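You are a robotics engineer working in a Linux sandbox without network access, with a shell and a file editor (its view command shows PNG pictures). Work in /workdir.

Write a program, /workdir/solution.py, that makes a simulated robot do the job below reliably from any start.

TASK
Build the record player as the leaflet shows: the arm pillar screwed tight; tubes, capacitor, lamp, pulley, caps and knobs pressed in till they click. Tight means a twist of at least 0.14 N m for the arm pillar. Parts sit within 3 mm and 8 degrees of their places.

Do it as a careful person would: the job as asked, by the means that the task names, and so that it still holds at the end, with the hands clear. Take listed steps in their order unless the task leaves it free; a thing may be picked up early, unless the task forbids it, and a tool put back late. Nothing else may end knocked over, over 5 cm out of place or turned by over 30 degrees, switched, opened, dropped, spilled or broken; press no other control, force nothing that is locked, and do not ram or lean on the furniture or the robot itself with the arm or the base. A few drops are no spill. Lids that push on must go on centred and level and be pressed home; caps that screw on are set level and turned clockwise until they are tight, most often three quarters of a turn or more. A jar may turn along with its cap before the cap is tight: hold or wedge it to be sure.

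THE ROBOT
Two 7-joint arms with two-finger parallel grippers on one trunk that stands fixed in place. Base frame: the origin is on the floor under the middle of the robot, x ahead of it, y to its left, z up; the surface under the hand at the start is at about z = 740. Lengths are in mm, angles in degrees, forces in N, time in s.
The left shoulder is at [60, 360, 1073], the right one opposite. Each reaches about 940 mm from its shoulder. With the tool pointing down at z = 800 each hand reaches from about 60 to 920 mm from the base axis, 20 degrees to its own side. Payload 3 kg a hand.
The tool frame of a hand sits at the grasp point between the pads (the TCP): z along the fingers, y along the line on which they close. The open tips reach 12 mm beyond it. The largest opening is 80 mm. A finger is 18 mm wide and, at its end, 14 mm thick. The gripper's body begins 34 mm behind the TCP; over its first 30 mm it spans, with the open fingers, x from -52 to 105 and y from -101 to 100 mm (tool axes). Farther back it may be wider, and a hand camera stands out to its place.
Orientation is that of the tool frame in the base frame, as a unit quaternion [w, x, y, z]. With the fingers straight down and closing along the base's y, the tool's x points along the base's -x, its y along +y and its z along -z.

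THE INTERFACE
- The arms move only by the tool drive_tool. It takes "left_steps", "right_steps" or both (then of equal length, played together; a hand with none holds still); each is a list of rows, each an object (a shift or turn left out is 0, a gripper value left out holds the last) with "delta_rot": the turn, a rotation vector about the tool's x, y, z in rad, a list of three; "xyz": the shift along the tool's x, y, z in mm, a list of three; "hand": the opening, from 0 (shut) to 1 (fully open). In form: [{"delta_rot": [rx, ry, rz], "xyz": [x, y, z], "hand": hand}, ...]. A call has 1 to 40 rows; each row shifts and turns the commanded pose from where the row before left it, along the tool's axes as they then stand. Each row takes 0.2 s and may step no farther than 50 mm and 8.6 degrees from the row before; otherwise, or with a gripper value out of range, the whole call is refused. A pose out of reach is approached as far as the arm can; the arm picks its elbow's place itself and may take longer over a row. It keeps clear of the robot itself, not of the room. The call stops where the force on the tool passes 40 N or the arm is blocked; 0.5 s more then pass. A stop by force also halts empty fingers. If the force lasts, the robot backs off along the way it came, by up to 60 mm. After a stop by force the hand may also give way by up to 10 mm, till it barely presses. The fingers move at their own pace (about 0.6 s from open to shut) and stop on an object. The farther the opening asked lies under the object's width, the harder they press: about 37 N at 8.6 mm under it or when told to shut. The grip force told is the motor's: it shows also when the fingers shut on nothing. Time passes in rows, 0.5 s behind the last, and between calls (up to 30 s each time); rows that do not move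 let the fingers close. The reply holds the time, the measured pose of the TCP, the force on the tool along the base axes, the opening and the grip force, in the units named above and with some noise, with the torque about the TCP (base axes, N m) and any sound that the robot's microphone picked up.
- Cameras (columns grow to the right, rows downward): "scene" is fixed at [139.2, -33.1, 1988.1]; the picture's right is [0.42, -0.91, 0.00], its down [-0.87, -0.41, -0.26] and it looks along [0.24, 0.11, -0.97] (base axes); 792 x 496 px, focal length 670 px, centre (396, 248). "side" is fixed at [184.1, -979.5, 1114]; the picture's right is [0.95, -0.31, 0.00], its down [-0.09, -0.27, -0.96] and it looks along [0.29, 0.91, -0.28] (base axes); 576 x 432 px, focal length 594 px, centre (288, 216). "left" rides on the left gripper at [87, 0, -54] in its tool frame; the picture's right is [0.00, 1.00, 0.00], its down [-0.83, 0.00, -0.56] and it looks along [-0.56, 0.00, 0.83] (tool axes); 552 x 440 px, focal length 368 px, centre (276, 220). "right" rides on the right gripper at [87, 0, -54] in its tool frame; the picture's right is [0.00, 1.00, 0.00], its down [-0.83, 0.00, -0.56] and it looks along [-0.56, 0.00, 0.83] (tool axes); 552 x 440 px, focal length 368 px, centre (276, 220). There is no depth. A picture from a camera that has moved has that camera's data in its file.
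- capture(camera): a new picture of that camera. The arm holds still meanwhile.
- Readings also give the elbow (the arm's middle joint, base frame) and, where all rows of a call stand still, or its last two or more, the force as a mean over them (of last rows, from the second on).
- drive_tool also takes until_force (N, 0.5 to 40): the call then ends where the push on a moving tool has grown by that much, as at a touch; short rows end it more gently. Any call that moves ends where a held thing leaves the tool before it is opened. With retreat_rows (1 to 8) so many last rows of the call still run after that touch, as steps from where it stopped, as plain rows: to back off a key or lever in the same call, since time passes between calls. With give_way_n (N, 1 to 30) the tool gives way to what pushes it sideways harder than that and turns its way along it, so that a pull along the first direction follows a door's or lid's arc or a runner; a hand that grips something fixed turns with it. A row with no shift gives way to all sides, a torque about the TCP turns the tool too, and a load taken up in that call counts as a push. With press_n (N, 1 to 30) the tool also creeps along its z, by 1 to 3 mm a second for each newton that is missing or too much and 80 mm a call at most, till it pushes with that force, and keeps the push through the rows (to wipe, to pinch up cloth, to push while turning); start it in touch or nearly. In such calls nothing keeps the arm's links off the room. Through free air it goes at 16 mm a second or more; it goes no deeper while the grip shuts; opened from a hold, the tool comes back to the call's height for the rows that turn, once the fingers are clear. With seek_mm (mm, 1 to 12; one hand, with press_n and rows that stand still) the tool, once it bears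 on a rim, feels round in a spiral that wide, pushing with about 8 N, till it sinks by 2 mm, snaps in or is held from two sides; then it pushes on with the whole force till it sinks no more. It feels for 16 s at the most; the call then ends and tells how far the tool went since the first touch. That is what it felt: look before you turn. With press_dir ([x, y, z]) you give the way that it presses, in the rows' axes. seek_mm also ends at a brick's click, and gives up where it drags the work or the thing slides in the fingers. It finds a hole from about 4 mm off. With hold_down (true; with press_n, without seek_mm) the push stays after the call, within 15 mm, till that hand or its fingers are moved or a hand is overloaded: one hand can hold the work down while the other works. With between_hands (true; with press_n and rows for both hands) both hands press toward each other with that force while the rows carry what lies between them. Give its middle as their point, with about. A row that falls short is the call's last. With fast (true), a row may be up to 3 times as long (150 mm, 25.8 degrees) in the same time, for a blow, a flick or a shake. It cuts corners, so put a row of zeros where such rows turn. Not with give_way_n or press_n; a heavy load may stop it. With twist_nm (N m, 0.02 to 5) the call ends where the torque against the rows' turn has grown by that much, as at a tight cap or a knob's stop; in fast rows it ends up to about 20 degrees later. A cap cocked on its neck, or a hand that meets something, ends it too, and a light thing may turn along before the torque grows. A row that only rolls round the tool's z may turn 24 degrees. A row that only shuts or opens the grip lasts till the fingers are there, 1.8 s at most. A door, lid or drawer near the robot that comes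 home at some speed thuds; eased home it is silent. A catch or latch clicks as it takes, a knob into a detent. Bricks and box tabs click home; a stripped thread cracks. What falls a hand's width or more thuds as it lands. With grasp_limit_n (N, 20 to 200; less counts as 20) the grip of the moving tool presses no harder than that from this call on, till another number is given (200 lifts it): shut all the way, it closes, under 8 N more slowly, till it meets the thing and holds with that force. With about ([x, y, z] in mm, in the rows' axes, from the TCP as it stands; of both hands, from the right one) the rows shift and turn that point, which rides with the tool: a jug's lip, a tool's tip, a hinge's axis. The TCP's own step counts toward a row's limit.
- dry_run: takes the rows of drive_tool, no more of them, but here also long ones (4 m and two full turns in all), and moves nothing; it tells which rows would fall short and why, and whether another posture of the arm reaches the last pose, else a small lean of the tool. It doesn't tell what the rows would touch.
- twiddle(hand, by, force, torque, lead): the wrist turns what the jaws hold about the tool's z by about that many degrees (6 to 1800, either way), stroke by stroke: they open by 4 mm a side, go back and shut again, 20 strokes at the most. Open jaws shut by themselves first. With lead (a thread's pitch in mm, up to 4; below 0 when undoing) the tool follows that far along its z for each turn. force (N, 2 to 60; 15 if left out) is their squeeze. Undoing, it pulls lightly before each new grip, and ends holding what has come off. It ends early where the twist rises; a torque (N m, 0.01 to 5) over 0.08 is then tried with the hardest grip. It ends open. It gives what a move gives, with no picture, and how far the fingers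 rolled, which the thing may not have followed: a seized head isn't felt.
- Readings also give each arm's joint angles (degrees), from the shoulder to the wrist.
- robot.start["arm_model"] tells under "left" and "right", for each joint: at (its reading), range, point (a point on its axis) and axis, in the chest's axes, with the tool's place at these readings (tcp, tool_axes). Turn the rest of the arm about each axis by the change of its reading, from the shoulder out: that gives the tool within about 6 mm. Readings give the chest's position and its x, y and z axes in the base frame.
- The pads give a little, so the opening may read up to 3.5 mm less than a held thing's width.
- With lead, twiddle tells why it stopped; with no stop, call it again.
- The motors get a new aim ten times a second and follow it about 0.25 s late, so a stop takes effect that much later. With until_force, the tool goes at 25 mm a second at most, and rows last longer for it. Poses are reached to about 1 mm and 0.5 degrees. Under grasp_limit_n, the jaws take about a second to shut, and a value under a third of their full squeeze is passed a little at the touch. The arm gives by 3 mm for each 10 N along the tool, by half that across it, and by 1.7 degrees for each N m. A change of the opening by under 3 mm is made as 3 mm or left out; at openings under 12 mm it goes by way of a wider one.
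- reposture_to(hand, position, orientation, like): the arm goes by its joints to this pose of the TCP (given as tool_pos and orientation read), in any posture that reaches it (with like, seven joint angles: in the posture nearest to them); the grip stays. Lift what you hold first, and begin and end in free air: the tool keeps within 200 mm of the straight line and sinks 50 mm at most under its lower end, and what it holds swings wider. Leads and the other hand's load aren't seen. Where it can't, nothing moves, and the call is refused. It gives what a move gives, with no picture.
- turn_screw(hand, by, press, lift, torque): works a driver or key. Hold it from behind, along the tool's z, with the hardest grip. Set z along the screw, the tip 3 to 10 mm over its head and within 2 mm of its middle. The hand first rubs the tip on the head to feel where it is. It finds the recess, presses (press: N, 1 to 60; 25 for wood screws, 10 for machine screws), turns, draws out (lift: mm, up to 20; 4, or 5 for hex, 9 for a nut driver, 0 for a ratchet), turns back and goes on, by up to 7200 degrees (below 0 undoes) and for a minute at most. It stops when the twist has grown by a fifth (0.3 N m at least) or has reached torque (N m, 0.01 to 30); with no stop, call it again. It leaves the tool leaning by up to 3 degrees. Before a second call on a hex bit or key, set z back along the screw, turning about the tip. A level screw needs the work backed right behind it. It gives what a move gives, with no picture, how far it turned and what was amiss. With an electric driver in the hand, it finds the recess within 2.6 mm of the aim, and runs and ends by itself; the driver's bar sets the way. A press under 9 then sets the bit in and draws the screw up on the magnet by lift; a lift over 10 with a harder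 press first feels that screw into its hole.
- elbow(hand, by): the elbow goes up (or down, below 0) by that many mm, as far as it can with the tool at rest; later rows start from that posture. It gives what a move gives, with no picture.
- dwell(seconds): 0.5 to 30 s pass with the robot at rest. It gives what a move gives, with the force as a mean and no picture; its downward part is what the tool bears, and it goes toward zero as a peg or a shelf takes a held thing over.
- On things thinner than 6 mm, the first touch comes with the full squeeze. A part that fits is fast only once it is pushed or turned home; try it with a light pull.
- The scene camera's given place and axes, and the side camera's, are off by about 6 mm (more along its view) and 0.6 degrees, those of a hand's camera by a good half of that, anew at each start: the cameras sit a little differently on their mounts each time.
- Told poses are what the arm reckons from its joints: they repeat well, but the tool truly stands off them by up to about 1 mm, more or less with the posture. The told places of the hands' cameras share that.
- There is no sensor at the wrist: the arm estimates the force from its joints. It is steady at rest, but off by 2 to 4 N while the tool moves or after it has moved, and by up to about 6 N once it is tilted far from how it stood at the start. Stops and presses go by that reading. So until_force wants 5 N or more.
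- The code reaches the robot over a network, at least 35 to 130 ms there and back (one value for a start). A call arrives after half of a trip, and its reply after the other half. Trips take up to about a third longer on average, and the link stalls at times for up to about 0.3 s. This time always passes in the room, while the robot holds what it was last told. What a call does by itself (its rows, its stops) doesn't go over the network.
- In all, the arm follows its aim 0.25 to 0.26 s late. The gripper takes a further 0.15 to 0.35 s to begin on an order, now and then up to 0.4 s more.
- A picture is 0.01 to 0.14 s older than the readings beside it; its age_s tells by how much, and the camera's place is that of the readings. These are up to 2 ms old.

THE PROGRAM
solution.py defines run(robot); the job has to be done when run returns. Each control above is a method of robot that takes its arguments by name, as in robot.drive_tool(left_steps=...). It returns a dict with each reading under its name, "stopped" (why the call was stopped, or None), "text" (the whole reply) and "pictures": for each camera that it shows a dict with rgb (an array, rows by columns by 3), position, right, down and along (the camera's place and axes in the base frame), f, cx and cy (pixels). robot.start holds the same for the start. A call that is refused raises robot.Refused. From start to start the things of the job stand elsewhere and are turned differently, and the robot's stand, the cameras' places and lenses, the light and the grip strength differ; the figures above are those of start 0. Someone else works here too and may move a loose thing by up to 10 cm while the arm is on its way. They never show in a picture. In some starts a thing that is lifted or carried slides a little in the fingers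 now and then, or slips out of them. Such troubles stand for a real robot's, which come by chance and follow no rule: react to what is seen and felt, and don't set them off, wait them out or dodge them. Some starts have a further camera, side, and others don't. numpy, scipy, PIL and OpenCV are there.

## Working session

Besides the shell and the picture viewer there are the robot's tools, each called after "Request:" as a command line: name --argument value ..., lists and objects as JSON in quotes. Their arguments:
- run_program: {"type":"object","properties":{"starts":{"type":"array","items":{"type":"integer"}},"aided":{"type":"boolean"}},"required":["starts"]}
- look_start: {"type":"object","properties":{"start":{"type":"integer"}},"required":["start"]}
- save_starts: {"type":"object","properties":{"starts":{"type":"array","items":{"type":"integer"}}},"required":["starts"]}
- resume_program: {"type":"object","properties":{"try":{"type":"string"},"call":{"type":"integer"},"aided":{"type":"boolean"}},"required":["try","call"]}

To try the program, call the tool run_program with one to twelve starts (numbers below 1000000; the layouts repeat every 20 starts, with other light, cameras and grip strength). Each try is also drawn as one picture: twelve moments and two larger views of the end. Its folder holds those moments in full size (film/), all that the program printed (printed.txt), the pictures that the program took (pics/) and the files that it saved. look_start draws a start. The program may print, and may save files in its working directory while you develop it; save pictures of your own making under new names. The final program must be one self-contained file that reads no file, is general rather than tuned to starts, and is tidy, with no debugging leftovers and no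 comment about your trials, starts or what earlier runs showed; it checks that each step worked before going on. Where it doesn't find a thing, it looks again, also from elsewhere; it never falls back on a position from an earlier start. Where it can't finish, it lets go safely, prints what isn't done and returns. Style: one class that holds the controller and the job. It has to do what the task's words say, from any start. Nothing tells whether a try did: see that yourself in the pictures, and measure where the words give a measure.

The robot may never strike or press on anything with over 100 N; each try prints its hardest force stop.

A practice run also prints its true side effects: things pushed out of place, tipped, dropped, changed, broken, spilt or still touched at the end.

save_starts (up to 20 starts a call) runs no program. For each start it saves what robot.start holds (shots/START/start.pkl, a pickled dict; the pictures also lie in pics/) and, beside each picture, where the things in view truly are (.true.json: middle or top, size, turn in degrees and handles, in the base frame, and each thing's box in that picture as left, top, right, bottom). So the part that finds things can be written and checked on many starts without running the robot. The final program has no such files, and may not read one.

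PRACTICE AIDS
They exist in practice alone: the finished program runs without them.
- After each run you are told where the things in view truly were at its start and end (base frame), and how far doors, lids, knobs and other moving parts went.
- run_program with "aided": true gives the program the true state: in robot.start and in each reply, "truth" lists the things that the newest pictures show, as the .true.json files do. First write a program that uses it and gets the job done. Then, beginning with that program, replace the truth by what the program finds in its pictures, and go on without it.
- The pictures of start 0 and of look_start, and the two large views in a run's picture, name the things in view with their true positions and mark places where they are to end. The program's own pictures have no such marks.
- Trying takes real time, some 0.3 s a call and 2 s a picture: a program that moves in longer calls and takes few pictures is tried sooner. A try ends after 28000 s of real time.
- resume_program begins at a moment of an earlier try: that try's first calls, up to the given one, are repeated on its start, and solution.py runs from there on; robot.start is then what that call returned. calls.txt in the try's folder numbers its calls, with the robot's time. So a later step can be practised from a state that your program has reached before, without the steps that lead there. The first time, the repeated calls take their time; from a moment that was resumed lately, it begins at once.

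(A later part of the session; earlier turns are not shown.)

```bash
cd /workdir; ls -la src dev; wc -l src/*.py; cat dev/build.py; cat dev/hooks.py; cat dev/edit.py
```

```text
dev:
total 320
drwxr-xr-x 3 agent agent  4096 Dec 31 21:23 .
drwxr-xr-x 9 agent agent  4096 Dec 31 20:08 ..
-rw-r--r-- 1 agent agent 83012 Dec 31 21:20 _all.py
-rw-r--r-- 1 agent agent  2420 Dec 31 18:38 base.py
-rw-r--r-- 1 agent agent   708 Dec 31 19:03 build.py
-rw-r--r-- 1 agent agent  1195 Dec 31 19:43 colours.py
-rw-r--r-- 1 agent agent   595 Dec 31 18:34 crops.py
-rw-r--r-- 1 agent agent  1348 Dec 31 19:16 deckfit.py
-rw-r--r-- 1 agent agent  1098 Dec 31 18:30 e1.py
-rw-r--r-- 1 agent agent  1347 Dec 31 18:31 e2.py
-rw-r--r-- 1 agent agent  2012 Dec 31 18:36 e3.py
-rw-r--r-- 1 agent agent   448 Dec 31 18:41 e4.py
-rw-r--r-- 1 agent agent   496 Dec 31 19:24 e5.py
-rw-r--r-- 1 agent agent   861 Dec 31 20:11 e6.py
-rw-r--r-- 1 agent agent   575 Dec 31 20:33 e7.py
-rw-r--r-- 1 agent agent  1138 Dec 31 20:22 e8.py
-rw-r--r-- 1 agent agent   756 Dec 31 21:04 e9.py
-rw-r--r-- 1 agent agent   401 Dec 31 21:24 edit.py
-rw-r--r-- 1 agent agent  1023 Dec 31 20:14 fast.py
-rw-r--r-- 1 agent agent  1596 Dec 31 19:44 findtest.py
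-rw-r--r-- 1 agent agent   647 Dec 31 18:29 geo.py
-rw-r--r-- 1 agent agent  1531 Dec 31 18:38 hand.py
-rw-r--r-- 1 agent agent  1546 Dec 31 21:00 hooks.py
-rw-r--r-- 1 agent agent   954 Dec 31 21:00 inhand.py
-rw-r--r-- 1 agent agent  3154 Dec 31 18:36 kin.py
-rw-r--r-- 1 agent agent   615 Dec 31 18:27 montage.py
-rw-r--r-- 1 agent agent   754 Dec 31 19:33 partcrops.py
-rw-r--r-- 1 agent agent  4207 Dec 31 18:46 partfit.py
-rw-r--r-- 1 agent agent  1112 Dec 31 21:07 plantest.py
-rw-r--r-- 1 agent agent  1069 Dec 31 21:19 rechecktest.py
-rw-r--r-- 1 agent agent  1766 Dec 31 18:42 rect.py
-rw-r--r-- 1 agent agent  3320 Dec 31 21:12 shapefit.py
-rw-r--r-- 1 agent agent   895 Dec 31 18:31 show.py
-rw-r--r-- 1 agent agent   875 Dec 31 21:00 slides.py
-rw-r--r-- 1 agent agent  2905 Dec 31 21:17 slidetest.py
drwxr-xr-x 2 agent agent  4096 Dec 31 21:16 src_v1
-rw-r--r-- 1 agent agent   422 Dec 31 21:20 t.py
-rw-r--r-- 1 agent agent  1866 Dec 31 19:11 t2.py
-rw-r--r-- 1 agent agent 71836 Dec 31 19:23 truths.pkl
-rw-r--r-- 1 agent agent  4580 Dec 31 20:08 vis.py
-rw-r--r-- 1 agent agent   777 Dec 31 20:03 why.py

src:
total 112
drwxr-xr-x 2 agent agent  4096 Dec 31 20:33 .
drwxr-xr-x 9 agent agent  4096 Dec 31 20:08 ..
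-rw-r--r-- 1 agent agent  2825 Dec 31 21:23 00_head.py
-rw-r--r-- 1 agent agent  6725 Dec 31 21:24 10_models.py
-rw-r--r-- 1 agent agent  3091 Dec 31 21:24 12_robot.py
-rw-r--r-- 1 agent agent 11265 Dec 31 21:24 20_vision.py
-rw-r--r-- 1 agent agent 17461 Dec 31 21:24 30_find.py
-rw-r--r-- 1 agent agent 15055 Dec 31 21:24 40_arms.py
-rw-r--r-- 1 agent agent  7704 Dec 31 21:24 45_look.py
-rw-r--r-- 1 agent agent 14159 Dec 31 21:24 50_plan.py
-rw-r--r-- 1 agent agent  8830 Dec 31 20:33 60_handle.py
-rw-r--r-- 1 agent agent   993 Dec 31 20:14 70_job.py
   87 src/00_head.py
  103 src/10_models.py
   59 src/12_robot.py
  200 src/20_vision.py
  272 src/30_find.py
  271 src/40_arms.py
  137 src/45_look.py
  227 src/50_plan.py
  186 src/60_handle.py
   22 src/70_job.py
 1564 total
"""build.py [final | EXPERIMENT.py]: writes solution.py"""
import sys,glob,re
def source(mode=None):
    fs=sorted(glob.glob('/workdir/src/*.py'))
    body=''.join(open(f).read() for f in fs if not f.endswith('99_run.py'))
    tail=''.join(open(f).read() for f in fs if f.endswith('99_run.py'))
    if mode=='final':
        return ''.join(l for l in (body+tail).splitlines(True) if not l.rstrip().endswith('#D'))
    return body+open('/workdir/dev/hooks.py').read()+(tail if not mode else '\n\n'+open(mode).read())
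if __name__=='__main__':
    s=source(sys.argv[1] if len(sys.argv)>1 else None); compile(s,'solution.py','exec'); open('/workdir/solution.py','w').write(s); print(len(s.splitlines()),'lines')

    def keep(self, arm, reply, tag=''):
        import pickle, inspect
        self.n_shots = getattr(self, 'n_shots', 0) + 1
        names = [f.function for f in inspect.stack()[2:6]]
        tag = tag or '_'.join([n for n in names if n not in ('look_from', 'look', '<listcomp>')][:2])
        pack = lambda t: t and dict(name=t.name, p=t.p.copy(), R=t.R.copy())
        d = dict(reply['pictures'][arm.side], cam=arm.side, width=arm.width, camera=dict(vars(arm.camera)), tool=(arm.p, arm.R), q=arm.q, table=self.table,
                 load=pack(arm.load), things=[pack(t) for t in self.things()], built=len(self.built), tag=tag, truth=reply.get('truth'))
        pickle.dump(d, open(f'shot_{self.n_shots:03d}_{tag}.pkl', 'wb'))
        if self.n_shots == 1:
            pickle.dump({k: v for k, v in self.robot.start.items()}, open('start.pkl', 'wb'))

    def log(self, *a):
        import time
        np.set_printoptions(precision=1, suppress=True, linewidth=200)
        with open('log.txt', 'a') as f:
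            print(f'[{getattr(self, "n_shots", 0)}]', *[round(float(x), 2) if isinstance(x, (float, np.floating)) else x for x in a], file=f)

    def note(self, arm, tag, reply):
        lines = [l for l in reply['text'].splitlines() if not l.startswith(('left_', 'right_', 'time', 'chest', 'stops so')) and 'stopped in row' not in l and 'changed by' not in l and 'joints allow' not in l]
        at = (self.carried(arm).p if arm.load else arm.p) - self.focus.p
        self.log('   ', tag, at, 'F', arm.force, 'w', arm.width, *lines)
def sub(p,old,new):
    p='/workdir/src/'+p; s=open(p).read()
    if s.count(old)!=1: print('FAILED sub',p,repr(old[:70]),s.count(old)); return
    open(p,'w').write(s.replace(old,new))
def cut(p,a,b,new):
    p='/workdir/src/'+p; s=open(p).read()
    try: i=s.index(a); j=s.index(b,i+1) if b else len(s)
    except ValueError: print('FAILED cut',p,a,b); return
    open(p,'w').write(s[:i]+new+s[j:])
```

```bash
cd /workdir; for f in src/0*.py src/1*.py; do echo "=== $f"; cat $f; done
```

```text
=== src/00_head.py
"""Builds the record player of the leaflet with two arms and their hand cameras.

Every thing is modelled by a few rods and boxes. The same models serve to find the things in
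pictures (by fitting their edges) and to choose grasps and paths that touch nothing else.
Lengths are in mm; angles are in degrees unless they are joint angles or rotation vectors.
"""
import math
from collections import Counter
from copy import copy
from functools import cache
from types import SimpleNamespace as Record

import cv2
import numpy as np
from scipy import ndimage
from scipy.optimize import least_squares
from scipy.spatial.transform import Rotation

UP = np.array([0.0, 0.0, 1.0])
TOOL_DOWN = np.diag([-1.0, 1.0, -1.0])

# Colours as they look from above in neutral light.
WHITE = (225, 225, 225)
GREY = (105, 105, 100)
BEIGE = (205, 188, 150)
CREAM = (191, 184, 155)
PAPER = (190, 180, 165)
WINE = (135, 55, 55)
SOCKET = (62, 46, 44)
FOIL = (190, 190, 190)
STEEL = (150, 152, 148)
GLASS = (106, 110, 106)
BLACK = (42, 42, 41)
COAL = (54, 54, 54)
SLATE = (66, 67, 69)
MAT = (53, 60, 63)
BRASS = (152, 122, 48)
COPPER = (135, 88, 52)
COIL = (138, 103, 52)
BROWN = (98, 71, 56)
RED = (152, 57, 56)
BLUE = (66, 92, 145)
GREEN = (66, 128, 78)


def rod(z0, z1, radius, colour, top_radius=None, hole=0.0, at=(0.0, 0.0)):
    """An upright cylinder or cone, possibly bored."""
    top_radius = radius if top_radius is None else top_radius
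    at, widest = np.array(at, float), max(radius, top_radius)
    return Record(round=True, z0=z0, z1=z1, r0=radius, r1=top_radius, hole=hole, at=at,
                  low=np.r_[at - widest, z0], high=np.r_[at + widest, z1], colour=np.log(colour))


def cap(radius, height, bevel, bore, colour):
    """A cylinder with a bevelled top, bored from below."""
    return [rod(0, height - bevel, radius, colour, hole=bore), rod(height - bevel, height, radius, colour, radius - 0.75 * bevel)]


def box(xs, ys, zs, colour):
    low, high = np.array([xs, ys, zs], float).T
    return Record(round=False, low=low, high=high, colour=np.log(colour))


def fence(at, inner, wall, height, colour):
    """Four walls round a rectangular seat of the given inner half sizes."""
    (x, y), (a, b) = at, inner
    return [box((x - a - wall, x + a + wall), sorted((y + s * b, y + s * (b + wall))), (0, height), colour)
            for s in (-1, 1)] + \
           [box(sorted((x + s * a, x + s * (a + wall))), (y - b, y + b), (0, height), colour) for s in (-1, 1)]


def turn(axis, degrees):
    return Rotation.from_euler(axis, degrees, degrees=True).as_matrix()


def spin(vector):
    return Rotation.from_rotvec(vector).as_matrix()


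def rotvec(matrix):
    return Rotation.from_matrix(matrix).as_rotvec()


def unit(vector):
    return vector / np.maximum(np.linalg.norm(vector, axis=-1, keepdims=True), 1e-9)


=== src/10_models.py
DECK_HALF = (121.0, 166.0)
DECK_HEIGHT = 62.0
PIN = (150, 148, 140)


def pin(at, radius, height, foot=0.0):
    """A steel pin with a tapered tip."""
    return [rod(foot, height - 4, radius, PIN, at=at), rod(height - 4, height, radius, PIN, 0.6 * radius, at=at)]


# The chassis, about the middle of its top: x to its back, y to its left.
DECK = [
    box((-121, 121), (-166, 166), (-0.3, 0), BEIGE), box((-121, 121), (-166, 166), (-DECK_HEIGHT, -0.3), WINE),
    rod(0, 8, 15.3, SOCKET, hole=10, at=(96.5, 140.4)), rod(0, 8, 15.3, SOCKET, hole=10, at=(96.5, 90.3)),
    rod(0, 7, 17.8, SOCKET, hole=12.6, at=(96.5, 36.1)), rod(0, 6, 11.8, SOCKET, hole=6.8, at=(36.2, -60.1)),
    *fence((92.2, -28), (17.9, 21), 2.4, 6.4, PIN), *fence((-50, -122.1), (7.9, 7.9), 3.2, 10, SOCKET),
    *pin((-23.9, 68), 4, 57.5), *pin((-3.05, 28.3), 2.5, 15), rod(0, 3.6, 7, PIN, at=(-23.9, 7.5)),
    *pin((-23.9, 7.5), 2.9, 20.3, 3.6), *pin((-10, -60.1), 3, 14.5), *pin((-56, -60.1), 3, 14.5),
    *pin((-100.1, -60.1), 3, 14.5), rod(0, 14.3, 3.4, PIN, at=(62.6, -121.9))]

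# The leaflet's board, about the middle of its lower edge, with z up along it.
LEAFLET_HALF = 211.0
LEAFLET_LEAN = 31.0
LEAFLET = [box((0, 2), (-LEAFLET_HALF, LEAFLET_HALF), (0, 305), PAPER)]

# Costs by which grasps are chosen: of one that only does for shifting a part, and of laying a part down on the way.
SHAKY, RELAY = 6.0, 5.0


def grip(width, z0, z1, at=(0.0, 0.0), yaws=(0,), cost=0.0):
    """An upright stretch of a part that the pads can hold, and the headings from which they can."""
    return [Record(width=width, z0=z0, z1=z1, at=np.r_[at, 0.0], yaw=yaw, cost=cost) for yaw in yaws]


def kind(shape, keys, grips=None, lies=None, symmetry=0):
    """A kind of part, about the middle of its underside as it is to stand.

    keys: colour, place and radius of its most telling patches. lies: tilt and height of the origin
    if it comes lying on its side. symmetry: how many ways round it looks alike (0: it is round).
    """
    grips = grips or grip(2 * shape[0].r0, shape[0].z0, shape[0].z1)
    return Record(shape=shape, keys=keys, grips=grips, lies=lies, symmetry=symmetry)


KINDS = {
    "platter": kind([rod(0, 19, 87.5, STEEL), rod(19, 19.2, 85.5, MAT), rod(19, 39.7, 19, STEEL, hole=4.5),
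                     *[rod(19.2, 19.3, 30.2 + 9.6 * k, STEEL, hole=27.8 + 9.6 * k) for k in range(6)]],
                    [(STEEL, (0, 0, 35), 18)], grip(38, 20, 39)),
    "tone arm": kind([box((-6, 6), (-130, -10), (0, 10.5), CREAM), rod(0, 11, 12, CREAM, hole=3.5),
                      box((-6, 6), (10, 49), (0, 6.5), CREAM), *pin((0, 40), 3, 26, 6.5),
                      box((-10.8, 10.8), (-168, -131), (0, 13.3), CREAM), box((-5, 5), (-163, -139.5), (13.3, 14), BRASS)],
                     [(BRASS, (0, -151, 14), 6)],
                     grip(12, 0, 10.5, (0, -30), (90, 270)) + grip(6, 8, 22, (0, 40), (0, 180), SHAKY), symmetry=1),
    "transformer": kind([box((-19.9, 19.9), (-16.9, 16.9), (0, 4), STEEL), box((-19.9, 19.9), (-7.9, 7.9), (4, 39.5), SLATE),
                         box((-10.1, 10.1), (-16.5, 16.5), (6, 32.1), COIL)], [(SLATE, (0, 0, 30), 14)],
                        grip(39.8, 6, 39, yaws=[90]) + grip(34, 8, 30, cost=0.5), symmetry=2),
    "capacitor": kind([rod(0, 3, 10, COAL, 11.7), rod(3, 10, 11.7, COAL), rod(10, 55.2, 15.8, BLUE), rod(55.2, 57.2, 13.4, FOIL)],
                      [(BLUE, (0, 0, 33), 17)], grip(31.6, 12, 54), (90, 16.0)),
    "idler wheel": kind([rod(0, 10, 20.6, BLACK, hole=14.1), rod(0, 10.1, 14.1, STEEL, hole=3.5)], [(STEEL, (0, 0, 10), 12)]),
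    "tube": kind([rod(0, 9.8, 8.9, GREY), rod(9.8, 25.6, 15.2, COAL), rod(25.6, 61, 13.1, GLASS), rod(61, 73, 13.1, GLASS, 6)],
                 [(COAL, (0, 0, 18), 11), (GLASS, (0, 0, 50), 14)], grip(26.6, 26, 59) + grip(30.4, 10, 25.5), (94, 17.3)),
    "arm pillar": kind([rod(0, 34.8, 13.4, STEEL), *pin((0, 0), 2.85, 59.7, 34.8)], [(STEEL, (0, 0, 18), 13)], lies=(90, 13.3)),
    "spindle cap": kind(cap(15.9, 15.9, 1.7, 4.6, RED), [(RED, (0, 0, 10), 15)]),
    "speed knob": kind(cap(13.5, 17.8, 2.3, 3.6, BROWN), [(BROWN, (0, 0, 12), 13)]),
    "control knob": kind(cap(11.55, 18.5, 2.4, 3.6, CREAM), [(CREAM, (0, 0, 15), 11)]),
    "bearing": kind([rod(0, 20.9, 10.9, COPPER, hole=4.8)], [(COPPER, (0, 0, 14), 11)]),
    "pivot cap": kind(cap(10.65, 17, 1.5, 3.5, BRASS), [(BRASS, (0, 0, 11), 11)]),
    "pulley": kind(cap(7.9, 17.8, 1.3, 3.1, BRASS), [(BRASS, (0, 0, 11), 8)]),
    "lamp": kind([rod(0, 2.5, 4.6, STEEL, 6.1), rod(2.5, 6.6, 6.1, STEEL), rod(6.6, 15.3, 9, STEEL),
                  rod(15.3, 20.7, 7.8, GREEN, 6.8), rod(20.7, 23.2, 6.8, GREEN, 3.7)],
                 [(GREEN, (0, 0, 19), 5)], grip(18, 6.6, 15.3), (90, 9.0)),
    "arm rest": kind([box((-6.75, 6.75), (-6.75, 6.75), (0, 31.8), COAL), box((-13, 13), (-7, 7), (31.8, 35), COAL),
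                      box((9, 13), (-7, 7), (35, 43.8), COAL), box((-13, -9), (-7, 7), (35, 43.8), COAL)],
                     [(COAL, (0, 0, 28), 11)], grip(14, 12, 35) + grip(26, 32, 43.5, yaws=[90], cost=0.5), symmetry=2),
    "counterweight": kind([rod(0, 14.3, 12, SLATE, hole=3.5)], [(COAL, (0, 0, 9), 11)]),
}


def step(name, place, entry, yaw=0.0, clicks=False, on="chassis", short=0.0):
    """Where a part ends on the thing that carries it, and the height at which it first meets its pin or socket.

    short: how far above its place the fingers have to let it go, for want of room.
    """
    return Record(name=name, place=np.array(place, float), lead=entry - place[2], yaw=yaw, clicks=clicks, on=on, short=short)


# The leaflet's steps, in their order.
STEPS = [
    step("bearing", (-23.9, 68, 0), 57.5), step("pulley", (-3.05, 28.3, 0), 15, clicks=True),
    step("idler wheel", (-23.9, 7.5, 3.6), 20.3),
    step("platter", (-23.9, 68, 5), 57.5),
    step("spindle cap", (-23.9, 68, 45), 57.5, clicks=True),
    step("capacitor", (96.5, 36.1, 0), 7, clicks=True), step("tube", (96.5, 90.3, 0), 8, clicks=True),
    step("tube", (96.5, 140.4, 0), 8, clicks=True),
    step("lamp", (36.2, -60.1, 0), 6, clicks=True, short=3.0), step("transformer", (92.2, -28, 0), 6.4, 90),
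    step("speed knob", (-10, -60.1, 0), 14.5, clicks=True), step("control knob", (-56, -60.1, 0), 14.5, clicks=True),
    step("control knob", (-100.1, -60.1, 0), 14.5, clicks=True),
    step("arm pillar", (62.6, -121.9, 0), 14.3), step("arm rest", (-50, -122.1, 0), 10, 90),
    step("tone arm", (62.6, -121.9, 36), 60, -90),
    step("counterweight", (0, 40, 6.5), 26, on="tone arm"), step("pivot cap", (62.6, -121.9, 47), 60, clicks=True)]

# How well a picture has to agree with a part to be sure of it, and to think that it may be there.
SURE, DOUBTFUL = 0.4, 0.32
=== src/12_robot.py
def mirrored(opening, pieces):
    """Boxes on both fingers; their y counts outward from the pad's face."""
    return [box(xs, sorted(side * (opening / 2 + y) for y in ys), zs, colour) for xs, ys, zs, colour in pieces for side in (-1, 1)]


# A finger as the hand's camera sees it (pad, plate and slanting stem), and the room that it takes.
STEM = [((-9, 9), (8.2, 18), (-11, -6.8), WHITE), ((-9.5, 9.5), (10, 22), (-17, -11), WHITE),
        ((-10.5, 10.5), (12, 26), (-36, -17), WHITE)]
FINGER_SEEN = [((-7.5, 9.1), (-0.4, 9.3), (-6.5, 9.05), BLACK), ((-7, 9), (9.3, 14.4), (-6.8, 9.05), WHITE)] + STEM
FINGERTIP = [((-9, 9), (0, 14.5), (-6.8, 12), BLACK)]

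# The gripper's body, the box on its back, the camera with its stalk, and the wrist.
HAND = [box((-17.5, 17.5), (-103, 103), (-60, -34), STEEL), box((-31, 31), (-103, 103), (-104, -60), STEEL),
        box((-52, -28), (-17, 17), (-82, -46.5), STEEL), box((84, 95), (-14, 14), (-56, -50), BLACK),
        box((74, 100), (-14, 14), (-62, -56), BLACK), box((74, 107), (-14, 14), (-81, -63), BLACK),
        box((30, 76), (-10, 10), (-95, -66), BLACK),
        rod(-175, -104, 46, STEEL), box((-25, 25), (40, 93), (-155, -113), STEEL)]

# Balls round the arm: the joint whose point they hang on, whose axis they lie along, how far, and their radii.
ARM_BALLS = [(6, 6, 90, 52), (6, 6, 125, 52), (4, 5, 0, 62), (4, 5, 55, 58), (4, 5, -55, 58),
             (4, 4, 90, 85), (4, 4, 180, 80), (4, 4, 270, 72), (3, 3, 0, 100)]

NEAT_POSTURE = np.radians([0, 20, 0, 110, 0, 55, 0])

# How high the hand waits above a grasp for its first and second look, and the room beside each pad.
HOVER, NEAR = 85.0, 30.0
GAP = 3.0

# The cost of passing anything with less than a margin beside and a height above it: margin, height, cost.
FINGER_ROOM = [(1, 0.7, np.inf), (2, 0.7, 2.5), (3, 1.2, 0.8), (5, 0.7, 0.6), (8, 0.7, 0.3)]
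HAND_ROOM = [(2, 2.0, np.inf), (3, 3.0, 1.5), (5, 5.0, 1.0), (8, 8.0, 0.6), (12, 12.0, 0.3)]

# Steps of a row (mm) for going where something might stand, and for meeting what does.
CAUTIOUS, GENTLE = 2.4, 1.0


class Trouble(Exception):
    """A step didn't go as planned."""


class RecordPlayerBuilder:
    def __init__(self, robot):
        self.robot, self.heard = robot, ""
        self.arms = [self.read_arm("left", 1), self.read_arm("right", -1)]
        self.absorb(robot.start)
        for arm in self.arms:
            arm.camera = self.read_camera(arm)
            arm.rest = self.postures(arm, np.array([[340.0, 470.0 * arm.sign, 1120.0]]), turn("y", 10)[None] @ TOOL_DOWN)[0][0]
        self.columns = [Record(shape=[rod(-400, 90, 100, STEEL)], p=arm.points[0], R=np.eye(3)) for arm in self.arms]
        self.table = 740.0
        self.deck = self.leaflet = None
        self.surroundings, self.loose, self.built = [], [], []
        self.attempt, self.failures = None, []
        self.hand_skin = self.skin(HAND, 6.0)

    def things(self, but=None):
        known = [self.deck, self.leaflet] + self.loose + self.built
        return [thing for thing in known if thing is not None and thing is not but]
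```

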